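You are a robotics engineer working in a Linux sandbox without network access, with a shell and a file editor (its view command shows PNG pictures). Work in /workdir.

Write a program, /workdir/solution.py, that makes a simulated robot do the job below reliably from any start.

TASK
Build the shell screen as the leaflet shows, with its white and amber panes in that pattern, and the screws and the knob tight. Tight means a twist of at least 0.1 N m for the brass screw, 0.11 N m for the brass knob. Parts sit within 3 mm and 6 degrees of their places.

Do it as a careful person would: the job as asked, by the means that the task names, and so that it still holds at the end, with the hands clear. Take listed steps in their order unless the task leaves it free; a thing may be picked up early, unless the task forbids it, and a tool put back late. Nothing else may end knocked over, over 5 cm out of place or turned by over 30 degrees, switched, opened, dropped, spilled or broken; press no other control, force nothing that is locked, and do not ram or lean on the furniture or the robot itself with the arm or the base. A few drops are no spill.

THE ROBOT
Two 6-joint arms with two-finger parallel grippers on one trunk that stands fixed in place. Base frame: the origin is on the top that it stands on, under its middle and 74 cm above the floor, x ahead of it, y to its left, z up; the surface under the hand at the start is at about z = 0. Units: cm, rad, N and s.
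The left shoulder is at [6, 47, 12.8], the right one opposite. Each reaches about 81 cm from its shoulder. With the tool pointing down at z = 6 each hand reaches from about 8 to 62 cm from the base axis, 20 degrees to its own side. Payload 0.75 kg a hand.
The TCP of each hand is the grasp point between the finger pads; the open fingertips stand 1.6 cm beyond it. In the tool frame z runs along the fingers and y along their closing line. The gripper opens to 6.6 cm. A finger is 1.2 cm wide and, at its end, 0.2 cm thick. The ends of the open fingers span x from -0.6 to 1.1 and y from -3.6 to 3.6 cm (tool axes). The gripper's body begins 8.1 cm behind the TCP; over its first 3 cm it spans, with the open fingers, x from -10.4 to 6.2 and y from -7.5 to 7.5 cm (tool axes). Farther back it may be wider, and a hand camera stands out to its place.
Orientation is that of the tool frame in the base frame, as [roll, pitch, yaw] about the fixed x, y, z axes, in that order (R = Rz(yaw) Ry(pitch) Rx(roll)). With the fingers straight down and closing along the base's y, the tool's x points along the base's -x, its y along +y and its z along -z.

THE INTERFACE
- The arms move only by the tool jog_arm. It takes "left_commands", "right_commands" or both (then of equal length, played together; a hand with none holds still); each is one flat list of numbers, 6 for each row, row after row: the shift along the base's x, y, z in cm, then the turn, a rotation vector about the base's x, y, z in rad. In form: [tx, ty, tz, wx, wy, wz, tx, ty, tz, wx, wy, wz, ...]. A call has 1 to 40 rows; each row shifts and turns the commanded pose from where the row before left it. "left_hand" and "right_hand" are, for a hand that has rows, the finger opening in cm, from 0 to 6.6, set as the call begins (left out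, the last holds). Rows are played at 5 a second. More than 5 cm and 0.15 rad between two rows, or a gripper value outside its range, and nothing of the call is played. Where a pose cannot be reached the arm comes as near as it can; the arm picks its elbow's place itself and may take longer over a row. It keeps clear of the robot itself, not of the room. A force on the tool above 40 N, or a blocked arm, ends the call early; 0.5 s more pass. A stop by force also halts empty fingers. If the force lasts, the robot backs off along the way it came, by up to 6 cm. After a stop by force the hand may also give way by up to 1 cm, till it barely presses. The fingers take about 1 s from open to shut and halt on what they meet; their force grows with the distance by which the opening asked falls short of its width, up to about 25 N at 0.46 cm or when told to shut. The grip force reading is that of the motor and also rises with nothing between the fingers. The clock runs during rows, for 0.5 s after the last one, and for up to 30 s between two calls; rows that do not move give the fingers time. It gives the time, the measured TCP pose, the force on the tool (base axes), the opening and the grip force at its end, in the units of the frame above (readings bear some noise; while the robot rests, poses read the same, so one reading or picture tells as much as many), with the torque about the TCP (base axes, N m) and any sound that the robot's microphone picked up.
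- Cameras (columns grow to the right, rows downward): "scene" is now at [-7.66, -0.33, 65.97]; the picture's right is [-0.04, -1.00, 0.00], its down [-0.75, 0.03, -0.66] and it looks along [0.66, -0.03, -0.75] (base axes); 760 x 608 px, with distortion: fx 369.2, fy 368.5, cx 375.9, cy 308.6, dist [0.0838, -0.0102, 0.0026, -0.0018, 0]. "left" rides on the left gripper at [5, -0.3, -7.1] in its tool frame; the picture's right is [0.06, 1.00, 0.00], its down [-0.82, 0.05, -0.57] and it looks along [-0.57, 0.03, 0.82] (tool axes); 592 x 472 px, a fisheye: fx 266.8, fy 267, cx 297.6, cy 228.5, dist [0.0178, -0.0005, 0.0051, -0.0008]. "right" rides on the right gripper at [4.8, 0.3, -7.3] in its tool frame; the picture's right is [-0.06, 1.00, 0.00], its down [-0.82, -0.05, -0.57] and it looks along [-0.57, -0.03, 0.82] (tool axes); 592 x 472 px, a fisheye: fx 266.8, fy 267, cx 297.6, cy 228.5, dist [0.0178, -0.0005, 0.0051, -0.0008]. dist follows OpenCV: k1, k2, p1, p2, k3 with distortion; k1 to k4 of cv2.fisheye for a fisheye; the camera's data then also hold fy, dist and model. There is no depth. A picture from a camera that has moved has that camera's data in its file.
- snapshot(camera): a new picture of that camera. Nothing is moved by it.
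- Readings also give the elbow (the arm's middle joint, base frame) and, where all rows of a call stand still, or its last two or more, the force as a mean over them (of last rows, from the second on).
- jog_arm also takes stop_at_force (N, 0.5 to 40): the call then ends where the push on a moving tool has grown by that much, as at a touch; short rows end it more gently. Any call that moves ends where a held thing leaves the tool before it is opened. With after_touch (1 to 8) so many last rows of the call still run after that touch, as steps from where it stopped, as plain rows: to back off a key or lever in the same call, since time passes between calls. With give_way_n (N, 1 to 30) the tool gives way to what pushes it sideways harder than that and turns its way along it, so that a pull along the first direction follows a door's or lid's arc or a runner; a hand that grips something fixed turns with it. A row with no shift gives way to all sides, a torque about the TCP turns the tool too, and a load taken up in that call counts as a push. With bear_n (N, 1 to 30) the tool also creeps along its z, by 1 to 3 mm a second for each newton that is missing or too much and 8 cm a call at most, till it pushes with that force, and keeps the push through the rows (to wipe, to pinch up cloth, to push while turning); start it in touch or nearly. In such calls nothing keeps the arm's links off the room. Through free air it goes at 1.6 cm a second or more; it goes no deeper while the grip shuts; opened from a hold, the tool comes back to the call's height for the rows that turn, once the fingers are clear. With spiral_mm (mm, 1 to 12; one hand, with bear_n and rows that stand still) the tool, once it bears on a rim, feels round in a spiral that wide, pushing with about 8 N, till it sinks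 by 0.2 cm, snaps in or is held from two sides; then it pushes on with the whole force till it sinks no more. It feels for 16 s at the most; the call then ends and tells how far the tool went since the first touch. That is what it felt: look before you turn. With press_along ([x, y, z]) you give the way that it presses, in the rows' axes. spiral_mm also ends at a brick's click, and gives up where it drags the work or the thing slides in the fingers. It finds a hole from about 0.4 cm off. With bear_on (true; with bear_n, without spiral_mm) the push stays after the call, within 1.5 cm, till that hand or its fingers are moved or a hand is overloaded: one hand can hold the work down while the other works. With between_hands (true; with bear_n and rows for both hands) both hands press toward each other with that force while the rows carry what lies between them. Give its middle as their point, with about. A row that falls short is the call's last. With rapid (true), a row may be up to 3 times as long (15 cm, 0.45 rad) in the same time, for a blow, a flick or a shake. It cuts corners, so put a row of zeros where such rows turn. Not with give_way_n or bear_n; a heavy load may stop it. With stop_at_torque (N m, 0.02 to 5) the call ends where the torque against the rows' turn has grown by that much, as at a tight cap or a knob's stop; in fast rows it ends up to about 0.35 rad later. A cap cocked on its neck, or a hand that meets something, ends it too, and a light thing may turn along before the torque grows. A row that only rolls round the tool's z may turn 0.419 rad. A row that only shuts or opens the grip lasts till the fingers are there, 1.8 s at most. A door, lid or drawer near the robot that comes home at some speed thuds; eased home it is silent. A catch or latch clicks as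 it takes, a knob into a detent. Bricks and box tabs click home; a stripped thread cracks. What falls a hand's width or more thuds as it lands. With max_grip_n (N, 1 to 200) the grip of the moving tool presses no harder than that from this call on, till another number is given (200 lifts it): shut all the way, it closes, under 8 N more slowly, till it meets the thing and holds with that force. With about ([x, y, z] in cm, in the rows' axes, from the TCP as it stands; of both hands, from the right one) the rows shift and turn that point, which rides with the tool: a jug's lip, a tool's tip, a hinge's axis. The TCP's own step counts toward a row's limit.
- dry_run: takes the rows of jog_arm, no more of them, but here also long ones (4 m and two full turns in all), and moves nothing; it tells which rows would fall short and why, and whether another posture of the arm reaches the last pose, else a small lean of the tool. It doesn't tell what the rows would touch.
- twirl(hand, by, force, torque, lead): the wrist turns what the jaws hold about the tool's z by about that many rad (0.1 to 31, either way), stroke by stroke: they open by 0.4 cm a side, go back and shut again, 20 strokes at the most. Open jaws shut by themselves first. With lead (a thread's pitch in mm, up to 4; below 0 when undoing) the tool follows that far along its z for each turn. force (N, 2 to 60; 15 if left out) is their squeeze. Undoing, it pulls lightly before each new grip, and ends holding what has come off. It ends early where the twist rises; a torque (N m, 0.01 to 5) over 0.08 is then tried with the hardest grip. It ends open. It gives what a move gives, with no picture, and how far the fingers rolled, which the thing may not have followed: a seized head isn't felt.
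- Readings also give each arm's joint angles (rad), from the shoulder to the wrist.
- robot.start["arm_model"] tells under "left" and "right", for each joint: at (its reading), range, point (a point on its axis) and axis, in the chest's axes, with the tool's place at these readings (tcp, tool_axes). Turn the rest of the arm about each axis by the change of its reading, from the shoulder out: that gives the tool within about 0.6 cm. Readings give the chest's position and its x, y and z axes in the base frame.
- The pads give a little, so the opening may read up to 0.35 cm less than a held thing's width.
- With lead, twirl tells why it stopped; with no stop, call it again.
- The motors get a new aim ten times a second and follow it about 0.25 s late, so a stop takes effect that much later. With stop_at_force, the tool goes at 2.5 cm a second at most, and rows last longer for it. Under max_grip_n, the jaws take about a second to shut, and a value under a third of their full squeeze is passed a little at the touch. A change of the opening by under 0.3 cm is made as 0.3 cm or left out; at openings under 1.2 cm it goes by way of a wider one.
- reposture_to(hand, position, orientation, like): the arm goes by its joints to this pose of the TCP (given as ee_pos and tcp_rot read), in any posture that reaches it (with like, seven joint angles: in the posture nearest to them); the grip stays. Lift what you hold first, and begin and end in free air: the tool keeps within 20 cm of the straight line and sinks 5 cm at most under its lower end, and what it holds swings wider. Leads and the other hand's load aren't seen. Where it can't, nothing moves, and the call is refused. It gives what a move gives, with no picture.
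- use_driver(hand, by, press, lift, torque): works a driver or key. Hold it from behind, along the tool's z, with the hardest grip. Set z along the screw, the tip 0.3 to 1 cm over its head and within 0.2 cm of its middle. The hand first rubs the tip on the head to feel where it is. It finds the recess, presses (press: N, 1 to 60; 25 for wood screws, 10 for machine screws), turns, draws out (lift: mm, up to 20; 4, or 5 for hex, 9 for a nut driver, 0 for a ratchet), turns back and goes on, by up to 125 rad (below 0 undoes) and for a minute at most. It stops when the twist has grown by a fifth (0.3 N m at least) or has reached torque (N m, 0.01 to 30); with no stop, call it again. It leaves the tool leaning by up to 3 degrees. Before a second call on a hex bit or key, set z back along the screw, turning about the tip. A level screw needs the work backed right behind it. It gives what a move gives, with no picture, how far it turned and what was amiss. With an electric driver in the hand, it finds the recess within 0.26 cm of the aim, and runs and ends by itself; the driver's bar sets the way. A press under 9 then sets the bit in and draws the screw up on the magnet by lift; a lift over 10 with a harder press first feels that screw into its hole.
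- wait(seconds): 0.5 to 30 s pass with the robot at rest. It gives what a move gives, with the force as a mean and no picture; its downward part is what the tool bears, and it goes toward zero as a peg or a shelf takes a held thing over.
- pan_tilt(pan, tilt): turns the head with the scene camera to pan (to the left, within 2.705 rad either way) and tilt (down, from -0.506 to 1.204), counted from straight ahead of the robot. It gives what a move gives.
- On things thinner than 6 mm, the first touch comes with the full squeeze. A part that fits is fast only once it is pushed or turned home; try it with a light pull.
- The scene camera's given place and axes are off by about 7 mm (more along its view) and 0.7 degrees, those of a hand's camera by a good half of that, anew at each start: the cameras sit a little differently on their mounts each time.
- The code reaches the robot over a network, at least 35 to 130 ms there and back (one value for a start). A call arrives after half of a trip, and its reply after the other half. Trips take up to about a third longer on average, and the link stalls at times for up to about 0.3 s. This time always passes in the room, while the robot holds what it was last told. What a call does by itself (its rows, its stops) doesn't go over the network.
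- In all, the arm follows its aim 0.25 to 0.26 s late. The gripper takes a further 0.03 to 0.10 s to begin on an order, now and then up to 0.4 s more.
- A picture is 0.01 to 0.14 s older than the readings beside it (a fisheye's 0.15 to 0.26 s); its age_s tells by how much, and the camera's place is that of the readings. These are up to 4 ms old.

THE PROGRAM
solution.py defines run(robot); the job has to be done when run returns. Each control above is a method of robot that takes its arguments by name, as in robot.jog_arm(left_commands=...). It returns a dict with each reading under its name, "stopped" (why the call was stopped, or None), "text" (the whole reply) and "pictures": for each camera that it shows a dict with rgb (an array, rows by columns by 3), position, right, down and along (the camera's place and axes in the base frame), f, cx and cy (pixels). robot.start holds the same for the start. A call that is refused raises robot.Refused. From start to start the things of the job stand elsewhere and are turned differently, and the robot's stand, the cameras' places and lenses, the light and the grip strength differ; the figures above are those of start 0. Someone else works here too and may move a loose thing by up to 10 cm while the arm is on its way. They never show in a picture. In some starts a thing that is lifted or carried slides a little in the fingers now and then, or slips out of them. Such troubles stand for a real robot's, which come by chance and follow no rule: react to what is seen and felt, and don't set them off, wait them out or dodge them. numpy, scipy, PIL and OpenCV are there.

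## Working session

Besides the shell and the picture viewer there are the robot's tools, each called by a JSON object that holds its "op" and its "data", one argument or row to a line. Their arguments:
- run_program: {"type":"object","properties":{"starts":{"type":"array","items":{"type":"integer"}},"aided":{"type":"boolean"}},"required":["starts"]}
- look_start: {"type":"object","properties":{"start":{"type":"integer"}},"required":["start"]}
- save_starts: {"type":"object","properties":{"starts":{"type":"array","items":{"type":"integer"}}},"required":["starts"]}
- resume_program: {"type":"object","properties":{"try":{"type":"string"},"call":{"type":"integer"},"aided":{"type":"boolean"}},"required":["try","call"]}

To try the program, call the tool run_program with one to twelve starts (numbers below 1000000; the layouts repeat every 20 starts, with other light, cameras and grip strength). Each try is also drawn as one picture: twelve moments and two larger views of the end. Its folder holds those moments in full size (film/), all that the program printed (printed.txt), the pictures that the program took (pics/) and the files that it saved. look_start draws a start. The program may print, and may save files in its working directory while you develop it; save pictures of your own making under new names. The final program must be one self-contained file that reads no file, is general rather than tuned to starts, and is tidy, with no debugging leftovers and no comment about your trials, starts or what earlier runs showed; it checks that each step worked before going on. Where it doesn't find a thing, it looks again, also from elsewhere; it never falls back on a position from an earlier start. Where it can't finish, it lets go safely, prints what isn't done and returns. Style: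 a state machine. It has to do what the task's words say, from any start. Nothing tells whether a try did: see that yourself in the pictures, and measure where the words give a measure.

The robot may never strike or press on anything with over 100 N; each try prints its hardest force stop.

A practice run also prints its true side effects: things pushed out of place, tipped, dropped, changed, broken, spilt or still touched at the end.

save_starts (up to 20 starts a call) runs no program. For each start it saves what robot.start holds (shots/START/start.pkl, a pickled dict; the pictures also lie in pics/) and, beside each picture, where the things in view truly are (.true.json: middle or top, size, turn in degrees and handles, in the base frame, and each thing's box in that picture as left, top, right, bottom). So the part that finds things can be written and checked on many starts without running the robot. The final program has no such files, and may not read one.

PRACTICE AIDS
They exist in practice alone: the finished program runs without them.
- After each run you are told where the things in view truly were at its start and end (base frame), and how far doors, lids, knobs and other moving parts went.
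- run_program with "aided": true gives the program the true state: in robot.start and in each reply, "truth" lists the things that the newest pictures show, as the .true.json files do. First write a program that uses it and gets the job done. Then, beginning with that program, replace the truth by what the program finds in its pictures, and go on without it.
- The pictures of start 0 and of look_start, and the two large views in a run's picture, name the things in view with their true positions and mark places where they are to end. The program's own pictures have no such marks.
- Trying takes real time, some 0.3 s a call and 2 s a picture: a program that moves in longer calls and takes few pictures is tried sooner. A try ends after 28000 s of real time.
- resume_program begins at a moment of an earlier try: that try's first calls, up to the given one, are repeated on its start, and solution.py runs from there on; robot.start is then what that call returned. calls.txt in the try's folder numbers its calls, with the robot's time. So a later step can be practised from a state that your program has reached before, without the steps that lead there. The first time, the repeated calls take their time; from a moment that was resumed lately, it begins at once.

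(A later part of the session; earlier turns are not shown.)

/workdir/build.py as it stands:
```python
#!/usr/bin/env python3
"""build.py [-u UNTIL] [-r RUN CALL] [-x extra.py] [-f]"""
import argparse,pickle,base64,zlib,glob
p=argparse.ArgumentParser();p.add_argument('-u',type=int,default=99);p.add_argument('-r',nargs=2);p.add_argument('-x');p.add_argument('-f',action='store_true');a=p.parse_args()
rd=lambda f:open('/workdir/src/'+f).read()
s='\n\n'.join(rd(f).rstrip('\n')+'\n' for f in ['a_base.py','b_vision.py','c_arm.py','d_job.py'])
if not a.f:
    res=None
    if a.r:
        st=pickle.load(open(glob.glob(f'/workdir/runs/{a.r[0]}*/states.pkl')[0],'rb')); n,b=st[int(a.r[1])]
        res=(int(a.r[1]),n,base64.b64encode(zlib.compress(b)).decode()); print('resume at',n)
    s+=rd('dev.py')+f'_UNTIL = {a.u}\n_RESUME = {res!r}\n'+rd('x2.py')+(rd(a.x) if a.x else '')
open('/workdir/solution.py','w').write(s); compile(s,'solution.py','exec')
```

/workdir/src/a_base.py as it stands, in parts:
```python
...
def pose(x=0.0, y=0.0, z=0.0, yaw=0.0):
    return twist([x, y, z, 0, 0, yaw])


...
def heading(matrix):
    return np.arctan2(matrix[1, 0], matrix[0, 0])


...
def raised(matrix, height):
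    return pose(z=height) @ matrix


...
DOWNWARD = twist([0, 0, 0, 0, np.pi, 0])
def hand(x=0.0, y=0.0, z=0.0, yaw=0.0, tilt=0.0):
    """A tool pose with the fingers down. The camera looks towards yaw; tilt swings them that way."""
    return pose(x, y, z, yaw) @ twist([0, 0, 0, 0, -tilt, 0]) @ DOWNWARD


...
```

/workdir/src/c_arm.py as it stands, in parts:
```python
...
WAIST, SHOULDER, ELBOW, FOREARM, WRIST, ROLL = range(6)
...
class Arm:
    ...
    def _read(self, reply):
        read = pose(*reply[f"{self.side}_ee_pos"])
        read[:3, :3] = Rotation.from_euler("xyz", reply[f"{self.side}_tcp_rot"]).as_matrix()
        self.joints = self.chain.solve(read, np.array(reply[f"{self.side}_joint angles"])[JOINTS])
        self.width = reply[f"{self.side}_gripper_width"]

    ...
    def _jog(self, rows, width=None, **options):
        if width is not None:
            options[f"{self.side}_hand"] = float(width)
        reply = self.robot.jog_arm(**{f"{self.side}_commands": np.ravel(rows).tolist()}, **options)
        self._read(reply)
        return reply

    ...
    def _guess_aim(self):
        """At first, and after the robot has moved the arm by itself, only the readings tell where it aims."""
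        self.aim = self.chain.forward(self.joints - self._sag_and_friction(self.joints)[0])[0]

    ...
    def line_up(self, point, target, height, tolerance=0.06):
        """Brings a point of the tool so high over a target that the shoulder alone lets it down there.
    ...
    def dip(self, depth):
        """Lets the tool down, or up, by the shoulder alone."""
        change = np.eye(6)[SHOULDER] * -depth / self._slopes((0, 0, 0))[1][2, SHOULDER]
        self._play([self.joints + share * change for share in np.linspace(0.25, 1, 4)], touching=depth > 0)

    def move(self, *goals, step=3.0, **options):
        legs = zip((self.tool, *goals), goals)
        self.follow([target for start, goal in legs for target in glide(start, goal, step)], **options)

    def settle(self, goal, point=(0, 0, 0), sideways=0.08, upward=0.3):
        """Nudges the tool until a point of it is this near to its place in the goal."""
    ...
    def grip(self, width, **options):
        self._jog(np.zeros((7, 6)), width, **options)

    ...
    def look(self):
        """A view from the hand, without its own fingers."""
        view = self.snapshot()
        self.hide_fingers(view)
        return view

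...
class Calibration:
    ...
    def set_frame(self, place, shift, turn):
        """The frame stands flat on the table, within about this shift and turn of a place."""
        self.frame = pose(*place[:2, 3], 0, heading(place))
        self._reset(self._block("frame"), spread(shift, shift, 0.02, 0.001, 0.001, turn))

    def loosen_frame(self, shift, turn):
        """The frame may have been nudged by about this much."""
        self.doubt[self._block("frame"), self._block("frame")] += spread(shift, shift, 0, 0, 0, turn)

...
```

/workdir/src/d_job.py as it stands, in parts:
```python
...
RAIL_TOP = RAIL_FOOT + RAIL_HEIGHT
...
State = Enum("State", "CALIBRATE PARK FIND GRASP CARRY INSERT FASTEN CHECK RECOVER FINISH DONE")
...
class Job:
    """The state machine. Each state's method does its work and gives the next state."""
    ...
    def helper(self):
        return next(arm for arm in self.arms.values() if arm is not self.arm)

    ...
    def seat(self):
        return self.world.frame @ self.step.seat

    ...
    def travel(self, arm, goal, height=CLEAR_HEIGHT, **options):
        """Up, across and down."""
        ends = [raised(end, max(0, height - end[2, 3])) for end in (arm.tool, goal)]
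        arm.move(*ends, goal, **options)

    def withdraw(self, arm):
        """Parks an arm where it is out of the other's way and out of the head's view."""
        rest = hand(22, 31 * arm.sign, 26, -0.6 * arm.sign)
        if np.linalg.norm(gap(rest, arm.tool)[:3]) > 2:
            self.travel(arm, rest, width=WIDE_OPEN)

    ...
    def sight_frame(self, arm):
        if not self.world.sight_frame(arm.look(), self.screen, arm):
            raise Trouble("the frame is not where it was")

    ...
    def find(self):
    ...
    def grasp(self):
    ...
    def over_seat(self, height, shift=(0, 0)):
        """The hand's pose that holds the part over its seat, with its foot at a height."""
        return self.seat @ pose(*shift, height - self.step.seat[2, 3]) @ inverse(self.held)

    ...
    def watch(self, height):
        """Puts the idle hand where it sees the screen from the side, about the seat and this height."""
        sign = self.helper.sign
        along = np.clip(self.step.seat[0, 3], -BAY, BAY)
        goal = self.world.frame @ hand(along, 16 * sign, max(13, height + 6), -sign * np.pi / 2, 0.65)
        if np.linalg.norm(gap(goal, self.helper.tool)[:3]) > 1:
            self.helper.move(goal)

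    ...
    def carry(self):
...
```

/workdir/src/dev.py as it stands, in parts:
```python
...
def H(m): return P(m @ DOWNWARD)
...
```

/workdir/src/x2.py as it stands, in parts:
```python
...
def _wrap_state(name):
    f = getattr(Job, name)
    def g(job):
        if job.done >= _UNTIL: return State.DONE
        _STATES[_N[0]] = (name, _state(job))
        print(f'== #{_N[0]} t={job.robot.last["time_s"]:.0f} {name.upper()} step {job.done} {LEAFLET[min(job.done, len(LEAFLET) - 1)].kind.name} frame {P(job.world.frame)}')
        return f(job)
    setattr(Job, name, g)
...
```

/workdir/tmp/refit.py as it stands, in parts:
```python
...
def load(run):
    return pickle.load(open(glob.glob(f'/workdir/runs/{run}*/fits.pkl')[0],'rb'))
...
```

{"op": "resume_program", "data": {
  "try": "024_start0",
  "call": 687,
  "aided": true
}}

```text
start 0: the program ran to its end; ended at 1488 s after 76 calls; force stops 0; side effects: none; picture: runs/025_start0/film.png
truly, at the start (base frame, cm): screen frame middle [34.3, 2.7, 8.4], turned -4.0 degrees; white pane middle [24.2, 33.4, 3.4], turned -100.0 degrees; amber pane middle [36.1, 31.3, 3.4], turned -100.0 degrees; white pane middle [28.2, 32.7, 3.4], turned -100.0 degrees; amber pane middle [40.0, 30.6, 3.4], turned -100.0 degrees; white pane middle [32.1, 32.0, 3.4], turned -100.0 degrees; amber pane middle [43.9, 29.9, 3.4], turned -100.0 degrees; grooved post middle [26.2, 21.9, 8.3], turned -100.0 degrees; grooved post middle [38.0, 19.8, 8.3], turned -100.0 degrees; cross bar middle [35.1, -28.7, 1.2], turned -94.0 degrees; cross bar middle [30.3, -28.1, 1.2], turned -103.0 degrees; cross bar middle [25.6, -27.4, 1.2], turned -96.0 degrees; top rail middle [34.0, -21.7, 1.9], turned -8.0 degrees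; brass screw middle [41.7, -35.8, 1.4], turned -98.0 degrees; brass screw middle [41.3, -39.3, 1.4], turned -98.0 degrees; brass knob middle [42.0, -29.6, 1.8], turned -98.0 degrees
truly, at the end (base frame, cm): screen frame middle [23.5, -2.9, 8.4], turned -9.0 degrees; white pane middle [16.9, -1.9, 6.0], turned -9.0 degrees; amber pane middle [23.5, -2.9, 6.0], turned -9.0 degrees; white pane middle [30.1, -3.9, 6.0], turned -9.0 degrees; amber pane middle [16.9, -1.9, 13.6], turned -8.0 degrees; white pane middle [23.5, -2.9, 13.6], turned -9.0 degrees; amber pane middle [30.1, -3.9, 13.6], turned -9.0 degrees; grooved post middle [20.2, -2.4, 8.9], turned -9.0 degrees; grooved post middle [26.8, -3.4, 8.9], turned -9.0 degrees; cross bar middle [30.1, -3.9, 9.8], turned 171.0 degrees; cross bar middle [16.9, -1.9, 9.8], turned 171.0 degrees; cross bar middle [23.5, -2.9, 9.8], turned 171.0 degrees; top rail middle [23.4, -2.9, 17.6], turned -9.0 degrees; brass screw middle [13.0, -1.4, 17.2], turned 56.0 degrees; brass screw middle [41.2, -39.3, 1.4], turned -98.0 degrees; brass knob middle [42.0, -29.6, 1.8], turned -98.0 degrees
(13.39,-1.09,19.57|-0.2,-0.1,11.7) Tz -0.071 [-0.02, 0.03, 0.07] F [1.8, 3.4, 2.1] w 0.92 24.6 roll 1.218
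  ROLL 0.4 {'stop_at_torque': 0.2} rolled 0.394 1455.3 (13.44,-1.11,19.58|-0.0,0.2,-11.0) Tz -0.151 [-0.04, 0.0, 0.15] F [1.5, 0.4, 1.5] w 0.92 24.8 roll 1.613
OPEN 1457.5 (13.28,-1.07,19.56|0.1,0.3,-11.1) Tz -0.028 [-0.23, -0.03, 0.02] F [0.8, 3.9, 2.0] w 2.23 0.0 roll 1.616
   #750 fit 34 score 0.84 at (23.68,-2.74,-0.01|-0.0,-0.0,-8.7) moved [-0.01 0.07 -0.00|0.0 -0.0 -0.3] sd [0.02 0.02 0.02|0.0 0.1 0.1]
[{'name': 'brass screw', 'centre': [13.0, -1.4, 17.2], 'size': [1.1, 1.1, 2.0], 'yaw': 58.0, 'tilt': 0, 'foot_top_z': [16.2, 18.2]}]
   #751 right -> (13.35,-0.93,19.53|0.0,-0.0,57.3) err [-0.21 0.12 -0.08|-0.4 0.1 0.2] F [-1.1, 2.2, 0.0] w 2.23 
   #752 fit 34 score 0.71 at (23.63,-2.80,-0.04|-0.0,0.1,-8.6) moved [-0.04 -0.05 -0.04|0.0 0.1 0.1] sd [0.02 0.01 0.02|0.1 0.1 0.1]
[{'name': 'brass screw', 'centre': [13.0, -1.4, 17.2], 'size': [1.1, 1.1, 2.0], 'yaw': 58.0, 'tilt': 0, 'foot_top_z': [16.2, 18.2]}]
   #753 right -> (13.36,-1.01,19.43|0.0,-0.0,57.3) err [-0.07 0.10 0.03|-0.1 -0.1 0.1] F [1.4, -2.3, -3.1] w 2.23 T
GRIP 7 1465.8 (13.31,-0.90,19.46|-0.0,0.0,57.4) Tz 0.028 [-0.32, -0.06, -0.04] F [-0.5, 8.1, 3.3] w 0.97 24.4 roll 0.424
  ROLL 0.4 {'stop_at_torque': 0.25} rolled 0.391 1468.8 (13.44,-0.93,19.48|-0.1,-0.1,34.8) Tz -0.089 [0.26, 0.01, 0.1] F [2.5, 2.9, 0.2] w 0.9 25.0 roll 0.815
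  ROLL 0.4 {'stop_at_torque': 0.25} rolled 0.398 1471.8 (13.55,-1.03,19.48|-0.0,-0.1,11.9) Tz -0.131 [-0.26, 0.07, 0.12] F [2.4, 7.8, 7.1] w 0.92 24.9 roll 1.213
  ROLL 0.4 {'stop_at_torque': 0.25} rolled 0.395 1474.5 (13.65,-1.11,19.49|0.1,0.1,-10.9) Tz -0.145 [-0.35, 0.11, 0.13] F [3.3, 6.7, 7.0] w 0.9 25.2 roll 1.607
OPEN 1476.7 (13.43,-1.07,19.51|0.1,0.1,-11.5) Tz 0.021 [0.03, -0.04, -0.02] F [0.1, -1.0, -0.5] w 2.21 0.2 roll 1.621
   #759 fit 34 score 0.83 at (23.68,-2.77,0.01|-0.0,-0.0,-8.8) moved [-0.00 0.05 0.02|0.0 -0.0 -0.2] sd [0.02 0.02 0.02|0.0 0.1 0.1]
[{'name': 'brass screw', 'centre': [13.0, -1.4, 17.2], 'size': [1.1, 1.1, 2.0], 'yaw': 56.0, 'tilt': 0, 'foot_top_z': [16.2, 18.2]}]
   #760 right -> (13.43,-1.08,23.48|0.1,0.1,-11.5) err [-0.23 -0.15 0.14|0.4 0.5 -0.0] F [-1.9, -9.1, -7.1] w 2.21 
   #761 right -> (22.00,-31.00,26.00|0.0,-0.0,34.4) err [0.06 0.06 -0.04|-0.3 -0.2 -0.3] F [3.0, 2.2, 1.6] w 6.57 
   #762 left -> (19.46,14.07,23.98|-0.0,-37.3,-98.8) err [0.06 0.05 -0.05|0.5 -0.7 -0.1] F [-3.5, 4.5, -5.5] w 6.57 
calls 763 real 903
```

```bash
cd /workdir && cat runs/025*/printed.txt | cut -c1-230 | grep -v " -> " | head -130
```

```text
== #687 t=1312 FASTEN step 12 screw frame (23.80,-2.75,0.00|0.0,0.0,-8.3)
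   #688 fit 34 score 0.77 at (23.79,-2.85,-0.01|-0.2,-0.1,-8.1) moved [0.01 -0.10 -0.01|-0.2 -0.1 0.2] sd [0.01 0.01 0.02|0.1 0.1 0.1]
[{'name': 'brass screw', 'centre': [13.2, -1.5, 17.2], 'size': [1.1, 1.1, 2.0], 'yaw': 157.0, 'tilt': 0, 'foot_top_z': [16.2, 18.2]}]
   #690 fit 34 score 0.72 at (23.65,-2.93,-0.05|-0.2,0.2,-8.2) moved [-0.10 -0.18 -0.05|-0.1 0.2 -0.0] sd [0.02 0.01 0.02|0.1 0.1 0.1]
[{'name': 'brass screw', 'centre': [13.2, -1.5, 17.2], 'size': [1.1, 1.1, 2.0], 'yaw': 157.0, 'tilt': 0, 'foot_top_z': [16.2, 18.2]}]
  ROLL 0.3 {'stop_at_torque': 0.03} rolled 0.296 1322.5 (13.44,-0.97,19.76|0.5,-0.4,40.3) Tz -0.044 [0.14, -0.08, 0.05] F [-0.3, -6.6, -4.2] w 2.18 0.0 roll 0.717
  ROLL 0.3 {'stop_at_torque': 0.03} rolled 0.301 1324.3 (13.45,-0.95,19.80|0.5,-0.4,23.1) Tz -0.032 [-0.04, -0.05, 0.03] F [-0.9, -3.1, -2.2] w 2.18 0.1 roll 1.018
  ROLL -0.6 {} rolled -0.593 1326.2 (13.43,-0.88,19.85|0.4,-0.7,57.1) Tz 0.036 [-0.09, -0.01, -0.04] F [1.3, 2.9, 1.0] w 2.18 0.0 roll 0.426
GRIP 0 1328.5 (13.42,-0.87,19.88|0.4,-0.8,57.1) Tz -0.004 [0.14, -0.04, 0.01] F [0.4, -1.9, -1.9] w 0.0 19.4 roll 0.426
  ROLL 2.0 {'stop_at_torque': 0.05} rolled 1.990 1333.1 (13.43,-0.87,19.80|0.7,0.6,-56.9) Tz -0.053 [-0.28, 0.0, 0.04] F [-0.1, 7.9, 2.2] w 0.0 20.1 roll 2.416
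OPEN 1335.5 (13.44,-0.86,19.80|0.6,0.6,-57.2) Tz -0.007 [0.07, -0.04, 0.01] F [-0.2, 4.1, 0.6] w 2.21 0.0 roll 2.421
   #698 fit 34 score 0.77 at (23.88,-2.73,0.01|0.0,-0.0,-8.1) moved [0.11 0.16 0.01|0.1 -0.0 0.0] sd [0.02 0.01 0.02|0.1 0.1 0.1]
[{'name': 'brass screw', 'centre': [13.2, -1.5, 17.2], 'size': [1.1, 1.1, 2.0], 'yaw': 157.0, 'tilt': 0, 'foot_top_z': [16.2, 18.2]}]
   #700 fit 34 score 0.72 at (23.71,-2.92,-0.03|-0.1,0.1,-8.2) moved [-0.11 -0.16 -0.02|-0.1 0.1 -0.1] sd [0.02 0.01 0.02|0.1 0.1 0.1]
[{'name': 'brass screw', 'centre': [13.2, -1.5, 17.2], 'size': [1.1, 1.1, 2.0], 'yaw': 157.0, 'tilt': 0, 'foot_top_z': [16.2, 18.2]}]
GRIP 1 1345.1 (13.40,-1.01,19.37|0.2,-0.4,57.5) Tz 0.002 [-0.18, 0.12, -0.01] F [1.4, 9.4, 3.5] w 0.97 25.4 roll 0.421
   #703 jog_arm STOP stopped in row 16 (right hand): the torque grew by the amount asked; the commanded pose is now the measured one stopped in row 16 (right hand): the torque grew by the amount asked; the commanded pose is now th
  ROLL 2.0 {'stop_at_torque': 0.05} rolled 1.532 1352.5 (13.51,-1.18,19.38|0.1,0.1,-30.5) Tz 0.045 [-0.14, -0.07, -0.05] F [0.5, 5.1, 4.8] w 0.97 25.0 roll 1.951
OPEN 1354.7 (13.50,-1.18,19.36|0.1,0.1,-30.4) Tz 0.030 [-0.24, 0.0, -0.04] F [-0.3, 5.2, 2.8] w 2.16 0.1 roll 1.95
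   #705 fit 34 score 0.75 at (23.77,-2.68,0.00|0.0,0.0,-8.7) moved [-0.02 0.20 0.00|0.1 -0.0 -0.5] sd [0.02 0.02 0.03|0.0 0.1 0.1]
[{'name': 'brass screw', 'centre': [13.1, -1.4, 17.2], 'size': [1.1, 1.1, 2.0], 'yaw': 73.0, 'tilt': 0, 'foot_top_z': [16.2, 18.2]}]
   #707 fit 34 score 0.73 at (23.72,-2.85,-0.01|-0.1,0.0,-8.6) moved [-0.03 -0.13 -0.00|-0.1 0.0 0.1] sd [0.02 0.01 0.02|0.0 0.1 0.1]
[{'name': 'brass screw', 'centre': [13.1, -1.4, 17.2], 'size': [1.1, 1.1, 2.0], 'yaw': 73.0, 'tilt': 0, 'foot_top_z': [16.2, 18.2]}]
GRIP 2 1363.2 (13.45,-0.79,19.39|-0.1,-0.7,57.4) Tz -0.021 [-0.22, 0.08, 0.01] F [1.0, 8.3, 5.5] w 0.97 25.2 roll 0.421
  ROLL 0.4 {'stop_at_torque': 0.08} rolled 0.387 1367.8 (13.50,-0.92,19.39|-0.1,-0.5,35.2) Tz -0.095 [0.31, -0.01, 0.11] F [1.2, -1.9, -3.4] w 0.97 24.8 roll 0.808
  ROLL 0.4 {'stop_at_torque': 0.08} rolled 0.397 1370.4 (13.62,-1.02,19.37|0.1,-0.3,12.2) Tz -0.133 [-0.06, 0.08, 0.13] F [1.6, 5.4, 5.7] w 0.99 25.2 roll 1.204
  ROLL 0.4 {'stop_at_torque': 0.08} rolled 0.391 1373.1 (13.84,-1.10,19.39|0.2,0.0,-10.5) Tz -0.133 [-0.09, -0.08, 0.13] F [2.1, 2.3, 3.7] w 0.97 24.8 roll 1.597
OPEN 1375.7 (13.83,-1.11,19.37|0.2,0.1,-10.6) Tz 0.020 [-0.26, 0.02, -0.03] F [0.6, 4.7, 2.5] w 2.16 0.1 roll 1.599
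   #714 fit 34 score 0.84 at (23.75,-2.72,0.02|0.0,-0.0,-8.7) moved [-0.00 0.08 0.02|0.1 -0.0 -0.1] sd [0.02 0.02 0.02|0.0 0.1 0.1]
[{'name': 'brass screw', 'centre': [13.1, -1.4, 17.2], 'size': [1.1, 1.1, 2.0], 'yaw': 61.0, 'tilt': 0, 'foot_top_z': [16.2, 18.2]}]
   #716 fit 34 score 0.73 at (23.70,-2.83,-0.02|-0.1,0.1,-8.6) moved [-0.01 -0.06 -0.02|-0.0 0.1 0.1] sd [0.02 0.01 0.02|0.1 0.1 0.1]
[{'name': 'brass screw', 'centre': [13.1, -1.4, 17.2], 'size': [1.1, 1.1, 2.0], 'yaw': 61.0, 'tilt': 0, 'foot_top_z': [16.2, 18.2]}]
GRIP 3 1384.2 (13.34,-0.93,19.37|-0.1,-0.2,57.5) Tz -0.015 [-0.12, 0.03, 0.01] F [0.6, 2.6, 0.3] w 0.97 24.8 roll 0.421
  ROLL 0.4 {'stop_at_torque': 0.1} rolled 0.384 1388.8 (13.41,-0.99,19.35|-0.1,-0.1,35.3) Tz -0.148 [0.24, -0.12, 0.16] F [-1.0, -4.7, 0.4] w 0.97 25.4 roll 0.806
  ROLL 0.4 {'stop_at_torque': 0.1} rolled 0.406 1391.5 (13.60,-1.04,19.36|0.0,-0.1,11.8) Tz -0.114 [0.14, -0.03, 0.12] F [0.8, 1.8, -0.5] w 0.99 25.3 roll 1.211
  ROLL 0.4 {'stop_at_torque': 0.1} rolled 0.394 1394.1 (13.76,-1.04,19.41|0.3,0.0,-10.9) Tz -0.116 [-0.37, 0.14, 0.1] F [3.0, 9.6, 11.5] w 0.97 25.1 roll 1.606
OPEN 1397.2 (13.74,-1.05,19.39|0.4,0.1,-11.1) Tz 0.011 [-0.24, -0.03, -0.02] F [0.3, 4.6, 2.8] w 2.16 0.1 roll 1.607
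   #723 fit 34 score 0.84 at (23.72,-2.75,-0.01|-0.0,-0.0,-8.8) moved [-0.03 0.05 -0.00|0.0 -0.0 -0.2] sd [0.02 0.02 0.02|0.0 0.1 0.1]
[{'name': 'brass screw', 'centre': [13.1, -1.4, 17.2], 'size': [1.1, 1.1, 2.0], 'yaw': 60.0, 'tilt': 0, 'foot_top_z': [16.2, 18.2]}]
   #725 fit 34 score 0.73 at (23.68,-2.84,-0.02|-0.1,0.1,-8.6) moved [-0.01 -0.08 -0.02|-0.0 0.1 0.2] sd [0.02 0.01 0.02|0.1 0.1 0.1]
[{'name': 'brass screw', 'centre': [13.1, -1.4, 17.2], 'size': [1.1, 1.1, 2.0], 'yaw': 60.0, 'tilt': 0, 'foot_top_z': [16.2, 18.2]}]
GRIP 4 1405.6 (13.36,-0.89,19.35|0.2,-0.0,57.2) Tz 0.041 [-0.24, -0.02, -0.05] F [2.4, 8.5, 3.8] w 0.97 24.8 roll 0.422
  ROLL 0.4 {'stop_at_torque': 0.12} rolled 0.384 1410.8 (13.44,-0.96,19.37|0.2,0.0,35.1) Tz -0.115 [0.14, 0.0, 0.12] F [2.2, 5.4, 3.5] w 0.97 24.7 roll 0.806
  ROLL 0.4 {'stop_at_torque': 0.12} rolled 0.402 1413.4 (13.52,-1.03,19.38|0.1,0.0,12.0) Tz -0.135 [0.11, 0.0, 0.14] F [0.0, 3.3, 1.8] w 0.99 25.0 roll 1.208
  ROLL 0.4 {'stop_at_torque': 0.12} rolled 0.399 1416.0 (13.62,-1.13,19.39|0.1,-0.0,-11.0) Tz -0.091 [-0.02, 0.05, 0.09] F [1.9, 2.4, 2.0] w 0.97 24.7 roll 1.607
OPEN 1418.2 (13.48,-1.09,19.39|0.1,0.1,-11.2) Tz -0.017 [0.07, -0.04, 0.02] F [-0.6, -2.7, -1.4] w 2.16 0.0 roll 1.616
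   #732 fit 34 score 0.84 at (23.73,-2.66,0.01|0.0,-0.0,-8.9) moved [-0.01 0.15 0.02|0.1 -0.0 -0.3] sd [0.02 0.01 0.02|0.0 0.1 0.1]
[{'name': 'brass screw', 'centre': [13.1, -1.3, 17.2], 'size': [1.1, 1.1, 2.0], 'yaw': 59.0, 'tilt': 0, 'foot_top_z': [16.2, 18.2]}]
   #734 fit 34 score 0.74 at (23.69,-2.84,-0.00|-0.1,0.0,-8.8) moved [0.01 -0.13 0.00|-0.1 0.0 0.1] sd [0.02 0.01 0.02|0.1 0.1 0.1]
[{'name': 'brass screw', 'centre': [13.1, -1.3, 17.2], 'size': [1.1, 1.1, 2.0], 'yaw': 59.0, 'tilt': 0, 'foot_top_z': [16.2, 18.2]}]
GRIP 5 1426.6 (13.31,-0.89,19.38|0.0,0.1,57.4) Tz 0.001 [0.26, -0.05, 0.01] F [-1.4, -3.4, -0.7] w 0.99 25.2 roll 0.422
  ROLL 0.4 {'stop_at_torque': 0.15} rolled 0.387 1431.2 (13.42,-0.97,19.36|-0.2,0.1,35.1) Tz -0.131 [0.22, 0.02, 0.14] F [1.2, 0.3, -1.0] w 0.94 25.0 roll 0.81
  ROLL 0.4 {'stop_at_torque': 0.15} rolled 0.400 1433.9 (13.57,-1.03,19.37|-0.3,0.0,12.0) Tz -0.120 [-0.21, 0.06, 0.11] F [1.3, 3.5, 2.6] w 0.99 24.8 roll 1.211
  ROLL 0.4 {'stop_at_torque': 0.15} rolled 0.405 1436.5 (13.62,-1.05,19.40|-0.2,0.0,-11.3) Tz -0.150 [-0.22, 0.08, 0.14] F [2.4, 8.9, 7.3] w 0.97 25.1 roll 1.614
OPEN 1438.7 (13.58,-1.00,19.35|-0.0,0.0,-11.5) Tz -0.033 [-0.3, 0.1, 0.02] F [3.5, 11.1, 5.7] w 2.16 0.0 roll 1.618
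   #741 fit 34 score 0.82 at (23.67,-2.74,0.01|0.0,-0.0,-8.6) moved [-0.04 0.04 0.01|0.1 -0.0 0.2] sd [0.02 0.02 0.02|0.0 0.1 0.1]
[{'name': 'brass screw', 'centre': [13.1, -1.4, 17.2], 'size': [1.1, 1.1, 2.0], 'yaw': 58.0, 'tilt': 0, 'foot_top_z': [16.2, 18.2]}]
   #743 fit 34 score 0.73 at (23.67,-2.84,-0.01|-0.1,0.0,-8.4) moved [0.02 -0.04 -0.00|-0.0 0.0 0.3] sd [0.02 0.01 0.02|0.1 0.1 0.1]
[{'name': 'brass screw', 'centre': [13.1, -1.4, 17.2], 'size': [1.1, 1.1, 2.0], 'yaw': 58.0, 'tilt': 0, 'foot_top_z': [16.2, 18.2]}]
GRIP 6 1447.0 (13.18,-1.06,19.58|-0.1,0.2,57.4) Tz 0.018 [0.19, -0.05, -0.01] F [0.3, -4.8, 0.6] w 0.97 25.4 roll 0.424
  ROLL 0.4 {'stop_at_torque': 0.2} rolled 0.390 1449.6 (13.26,-1.05,19.57|-0.3,-0.1,35.1) Tz -0.053 [0.15, 0.02, 0.06] F [1.5, 4.5, 0.9] w 0.92 24.8 roll 0.815
  ROLL 0.4 {'stop_at_torque': 0.2} rolled 0.403 1452.6 (13.39,-1.09,19.57|-0.2,-0.1,11.7) Tz -0.071 [-0.02, 0.03, 0.07] F [1.8, 3.4, 2.1] w 0.92 24.6 roll 1.218
  ROLL 0.4 {'stop_at_torque': 0.2} rolled 0.394 1455.3 (13.44,-1.11,19.58|-0.0,0.2,-11.0) Tz -0.151 [-0.04, 0.0, 0.15] F [1.5, 0.4, 1.5] w 0.92 24.8 roll 1.613
OPEN 1457.5 (13.28,-1.07,19.56|0.1,0.3,-11.1) Tz -0.028 [-0.23, -0.03, 0.02] F [0.8, 3.9, 2.0] w 2.23 0.0 roll 1.616
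   #750 fit 34 score 0.84 at (23.68,-2.74,-0.01|-0.0,-0.0,-8.7) moved [-0.01 0.07 -0.00|0.0 -0.0 -0.3] sd [0.02 0.02 0.02|0.0 0.1 0.1]
[{'name': 'brass screw', 'centre': [13.0, -1.4, 17.2], 'size': [1.1, 1.1, 2.0], 'yaw': 58.0, 'tilt': 0, 'foot_top_z': [16.2, 18.2]}]
   #752 fit 34 score 0.71 at (23.63,-2.80,-0.04|-0.0,0.1,-8.6) moved [-0.04 -0.05 -0.04|0.0 0.1 0.1] sd [0.02 0.01 0.02|0.1 0.1 0.1]
[{'name': 'brass screw', 'centre': [13.0, -1.4, 17.2], 'size': [1.1, 1.1, 2.0], 'yaw': 58.0, 'tilt': 0, 'foot_top_z': [16.2, 18.2]}]
GRIP 7 1465.8 (13.31,-0.90,19.46|-0.0,0.0,57.4) Tz 0.028 [-0.32, -0.06, -0.04] F [-0.5, 8.1, 3.3] w 0.97 24.4 roll 0.424
  ROLL 0.4 {'stop_at_torque': 0.25} rolled 0.391 1468.8 (13.44,-0.93,19.48|-0.1,-0.1,34.8) Tz -0.089 [0.26, 0.01, 0.1] F [2.5, 2.9, 0.2] w 0.9 25.0 roll 0.815
  ROLL 0.4 {'stop_at_torque': 0.25} rolled 0.398 1471.8 (13.55,-1.03,19.48|-0.0,-0.1,11.9) Tz -0.131 [-0.26, 0.07, 0.12] F [2.4, 7.8, 7.1] w 0.92 24.9 roll 1.213
  ROLL 0.4 {'stop_at_torque': 0.25} rolled 0.395 1474.5 (13.65,-1.11,19.49|0.1,0.1,-10.9) Tz -0.145 [-0.35, 0.11, 0.13] F [3.3, 6.7, 7.0] w 0.9 25.2 roll 1.607
OPEN 1476.7 (13.43,-1.07,19.51|0.1,0.1,-11.5) Tz 0.021 [0.03, -0.04, -0.02] F [0.1, -1.0, -0.5] w 2.21 0.2 roll 1.621
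   #759 fit 34 score 0.83 at (23.68,-2.77,0.01|-0.0,-0.0,-8.8) moved [-0.00 0.05 0.02|0.0 -0.0 -0.2] sd [0.02 0.02 0.02|0.0 0.1 0.1]
[{'name': 'brass screw', 'centre': [13.0, -1.4, 17.2], 'size': [1.1, 1.1, 2.0], 'yaw': 56.0, 'tilt': 0, 'foot_top_z': [16.2, 18.2]}]
calls 763 real 903
```

```bash
cd /workdir
grep -rl "driver" shots runs/*/pics runs/*/printed.txt start0 2>/dev/null | head -20; grep -rh -o '{"name": "[a-z ]*driver[^}]*}' shots runs/*/pics start0 2>/dev/null | sort | uniq | head -30; ls shots/0 shots/0/pics
```

```text
shots/0:
pics
start.pkl

shots/0/pics:
000_left.json
000_left.png
000_left.true.json
000_right.json
000_right.png
000_right.true.json
000_scene.json
000_scene.png
000_scene.true.json
```

```bash
cd /workdir && python3 - <<'E'
import cv2,numpy as np,pickle
ims=[]
for s in range(20):
    d=pickle.load(open(f'shots/{s}/start.pkl','rb')); im=d['pictures']['scene']['rgb']
    ims.append(cv2.resize(np.ascontiguousarray(im[280:450,400:640]),None,fx=1.6,fy=1.6,interpolation=cv2.INTER_CUBIC))
M=np.vstack([np.hstack(ims[i:i+5]) for i in range(0,20,5)])
cv2.imwrite('tmp/b.png',M[...,::-1])
E
```

```text
(no output)
```

View /workdir/tmp/b.png

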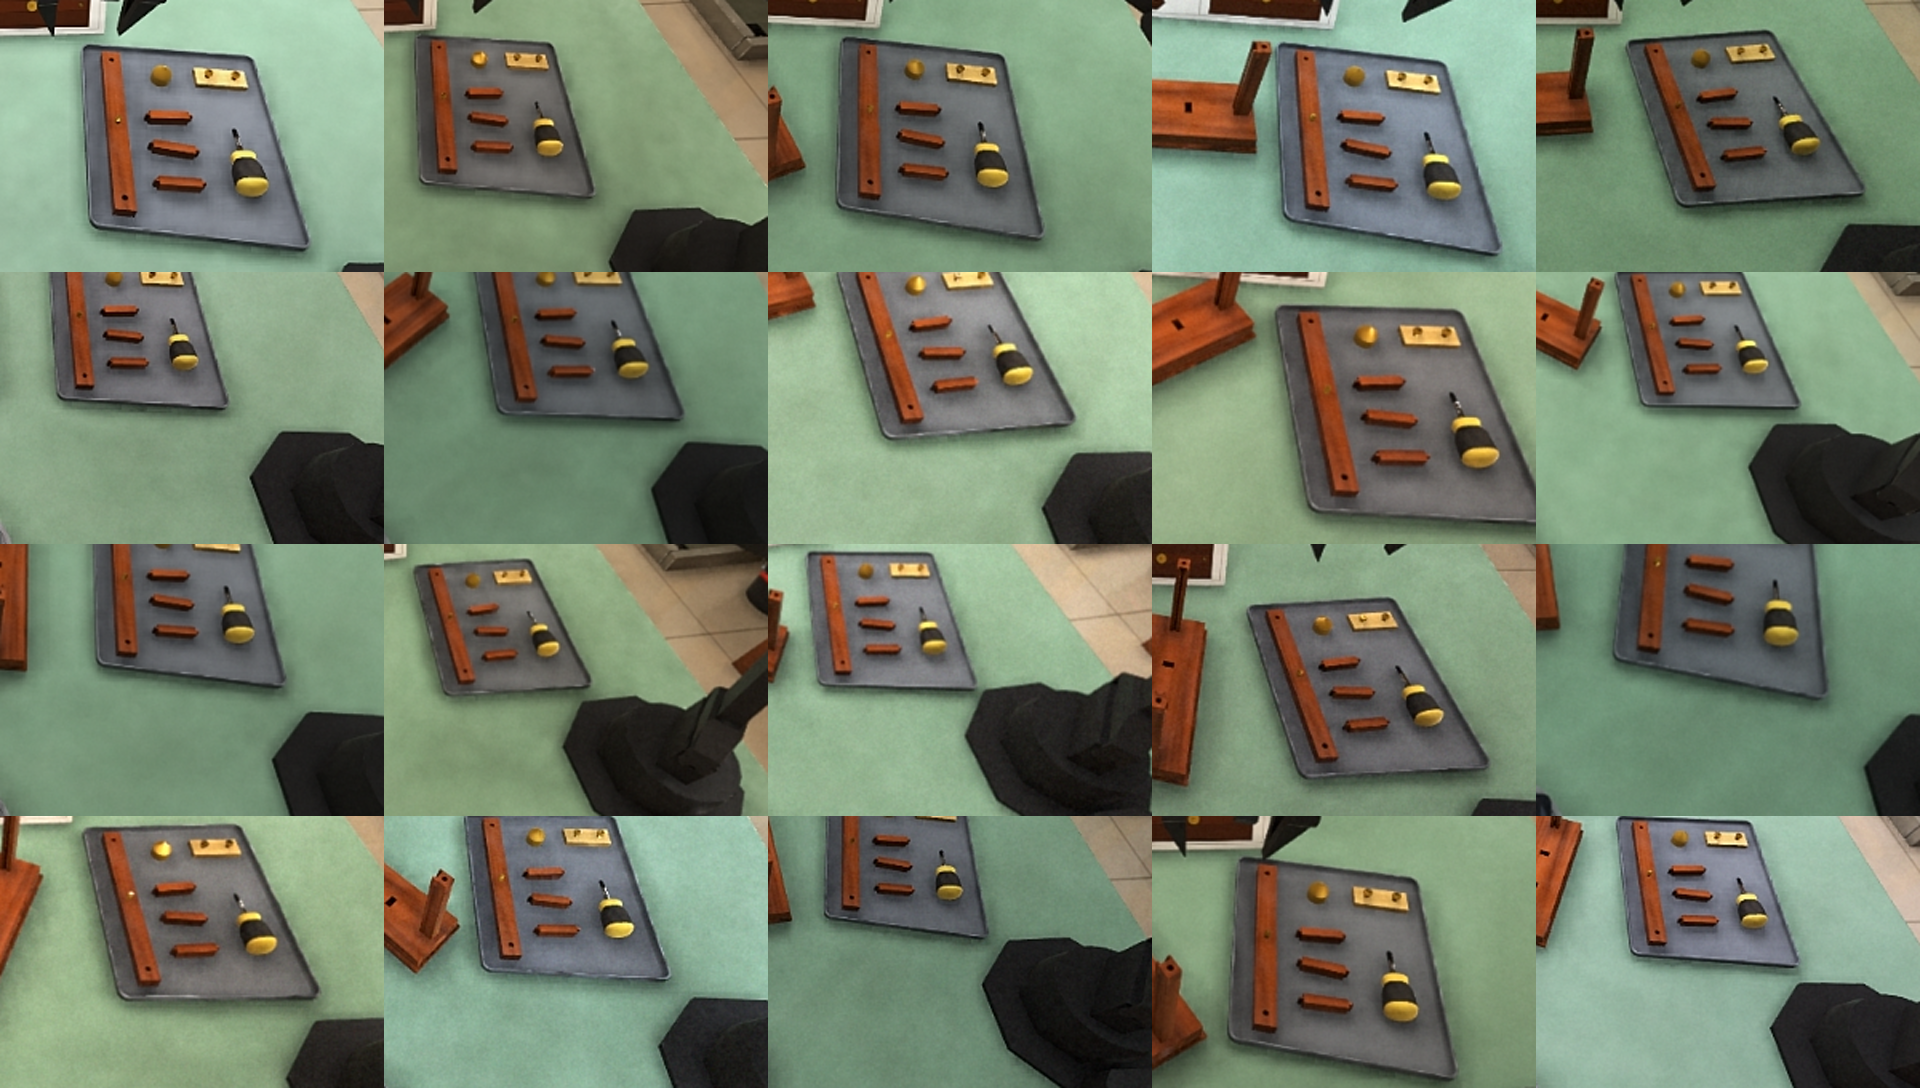

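```bash
cd /workdir && python3 - <<'E'
import cv2,glob,numpy as np
f=sorted(glob.glob('runs/024*/pics/*scene.png'))[0]; print(f)
im=cv2.imread(f)[160:310,270:500]
cv2.imwrite('tmp/b.png',cv2.resize(im,None,fx=6,fy=6,interpolation=cv2.INTER_CUBIC))
E
ls runs/002*/pics runs/003*/pics pics | head -80
```

```text
runs/024_start0/pics/640_scene.png
pics:

runs/002_start0/pics:
000_left.json
000_left.png
000_right.json
000_right.png
000_scene.json
000_scene.png
003_scene.json
003_scene.png
005_right.json
005_right.png
007_right.json
007_right.png
010_right.json
010_right.png
012_right.json
012_right.png
014_right.json
014_right.png
017_right.json
017_right.png
019_right.json
019_right.png
022_right.json
022_right.png
025_right.json
025_right.png
028_right.json
028_right.png
031_right.json
031_right.png
035_left.json
035_left.png
038_left.json
038_left.png
041_left.json
041_left.png

runs/003_start0/pics:
000_left.json
000_left.png
000_right.json
000_right.png
000_scene.json
000_scene.png
003_left.json
003_left.png
006_left.json
006_left.png
008_left.json
008_left.png
010_left.json
010_left.png
013_left.json
013_left.png
015_left.json
015_left.png
020_right.json
020_right.png
023_right.json
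023_right.png
025_right.json
025_right.png
028_left.json
028_left.png
030_left.json
030_left.png
033_left.json
033_left.png
035_left.json
035_left.png
040_right.json
040_right.png
042_right.json
042_right.png
045_right.json
045_right.png
047_right.json
```

View /workdir/tmp/b.png

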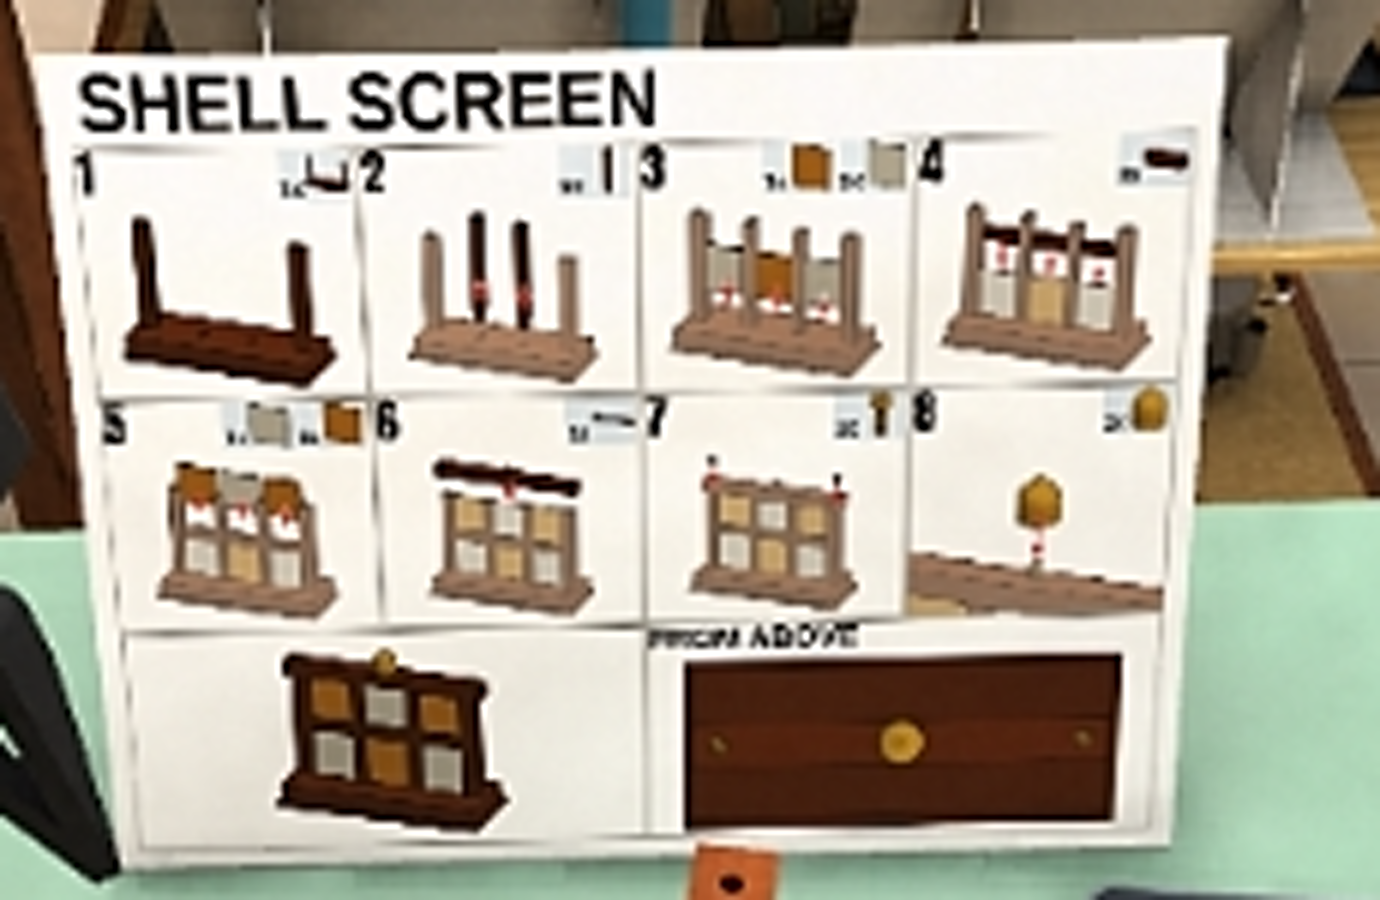

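```bash
cd /workdir && cat > src/x4.py <<'E'
def _tr(name):
    return [(t['centre'], t['size'], t['yaw'], t['tilt']) for t in _TRUTH.get('t', []) if name in t['name']][:1]
def _own(s, name='screw'):
    arm = s.arm
    s.world.loosen_frame(0.08, 0.008)
    s.world.sight_frame(arm.look(), s.screen, arm)
    print('   TRUTH', _tr(name))
def _after_resume(job):
    _N[0] = 687
    for a in job.arms.values(): a._read(job.robot.start); a._guess_aim()
    job.world.set_frame(pose(23.8, -2.75, 0, np.radians(-8.3)), .2, .02)
def _rep(s, tag):
    r = s.robot.last; arm = s.arm
    ax = Rotation.from_euler('xyz', r['right_tcp_rot']).as_matrix()[:, 2]
    print(tag, r['time_s'], H(arm.tool), 'Tz %.3f' % -(ax @ r['right_torque']), 'F', r['right_ft_force'], 'w', arm.width, r['right_grip_force'], 'roll', r['right_joint angles'][-1])
def _roll(s, by, step, **kw):
    arm = s.arm
    n = max(1, int(round(abs(by) / step))); ax = arm.aim[:3, 2]
    q0 = arm.joints[-1]
    r = arm._jog([np.r_[0, 0, 0, ax * by / n]] * n, **kw)
    arm.aim = arm.aim @ pose(yaw=by)
    if r['stopped']: arm._guess_aim()
    _rep(s, '  ROLL %s %s rolled %.3f' % (by, kw, arm.joints[-1] - q0))
    return r
def _tz(s):
    r = s.robot.last
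    return -Rotation.from_euler('xyz', r['right_tcp_rot']).as_matrix()[:, 2] @ r['right_torque']
E
cat src/x4.py > src/x3.py; cat >> src/x3.py <<'E'
def _fasten(s):
    arm = s.arm
    _own(s)
    arm.move(raised(arm.tool, 5))
    for h in (hand(27, -35.9, 9, 0), hand(28, -40, 6, np.pi / 2, 0.3), hand(28, -32, 6, -np.pi / 2, -.1), hand(31, -36, 6, 2.2, -.4), hand(39, -29, 6, 0, .6), hand(42, -29.6, 6, 0.4)):
        try:
            if h[0, 3] == 27: s.travel(arm, h, width=6.6)
            else: arm.move(raised(arm.tool, 4), raised(h, 4), h)
        except Trouble as e: print(e)
        arm.look(); print(_tr('driver'), _tr('knob'))
    s.withdraw(arm)
    s.done = 14
    s.find(); s.grasp()
    s.held[:3, :3] = DOWNWARD[:3, :3]
    s.carry()
    s.held[:3, :3] = DOWNWARD[:3, :3]
    kind = s.kind
    arm.move(s.over_seat(kind.entry + .5), step=.6)
    for k in range(5):
        foot = s.held[:3, 3]
        arm.line_up(foot, carry(s.over_seat(kind.entry), foot), 0.35, .05)
        arm.dip(s.foot()[2] - kind.entry + .7)
        _own(s, 'knob'); s.helper.look()
        print('PECK', s.foot())
        if s.foot()[2] < kind.entry - .2: break
        arm.dip(-.6)
    arm.move(s.over_seat(kind.entry - 1.0), step=.4, touching=True)
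    _own(s, 'knob'); s.helper.look(); print('PUSH', s.foot())
    s.withdraw(s.helper)
    _roll(s, 1.2, .3); _own(s, 'knob')
    for k in range(14):
        arm.grip(3.6); _own(s, 'knob')
        _roll(s, -3.2, .4)
        goal = pose(*s.seat[:2, 3], 0, heading(arm.tool @ DOWNWARD)) @ hand(0, 0, RAIL_TOP + 2.1)
        arm.move(goal, step=.4); arm.settle(goal)
        arm.grip(0); _rep(s, 'GRIP %d' % k)
        for _ in range(4):
            _roll(s, .8, .2)
            if _tz(s) > .1: break
        else: continue
        break
    for _ in range(4):
        _own(s, 'knob'); _roll(s, .1, .05)
    _own(s, 'knob')
    arm.grip(3.6); _own(s, 'knob')
    arm.move(raised(arm.tool, 4))
    s.withdraw(arm); s.watch(18); s.helper.look()
    return State.DONE
Job.fasten = _fasten
_wrap_state('fasten')
E
./build.py -r 024 598 -x x3.py
```

```text
resume at fasten
```

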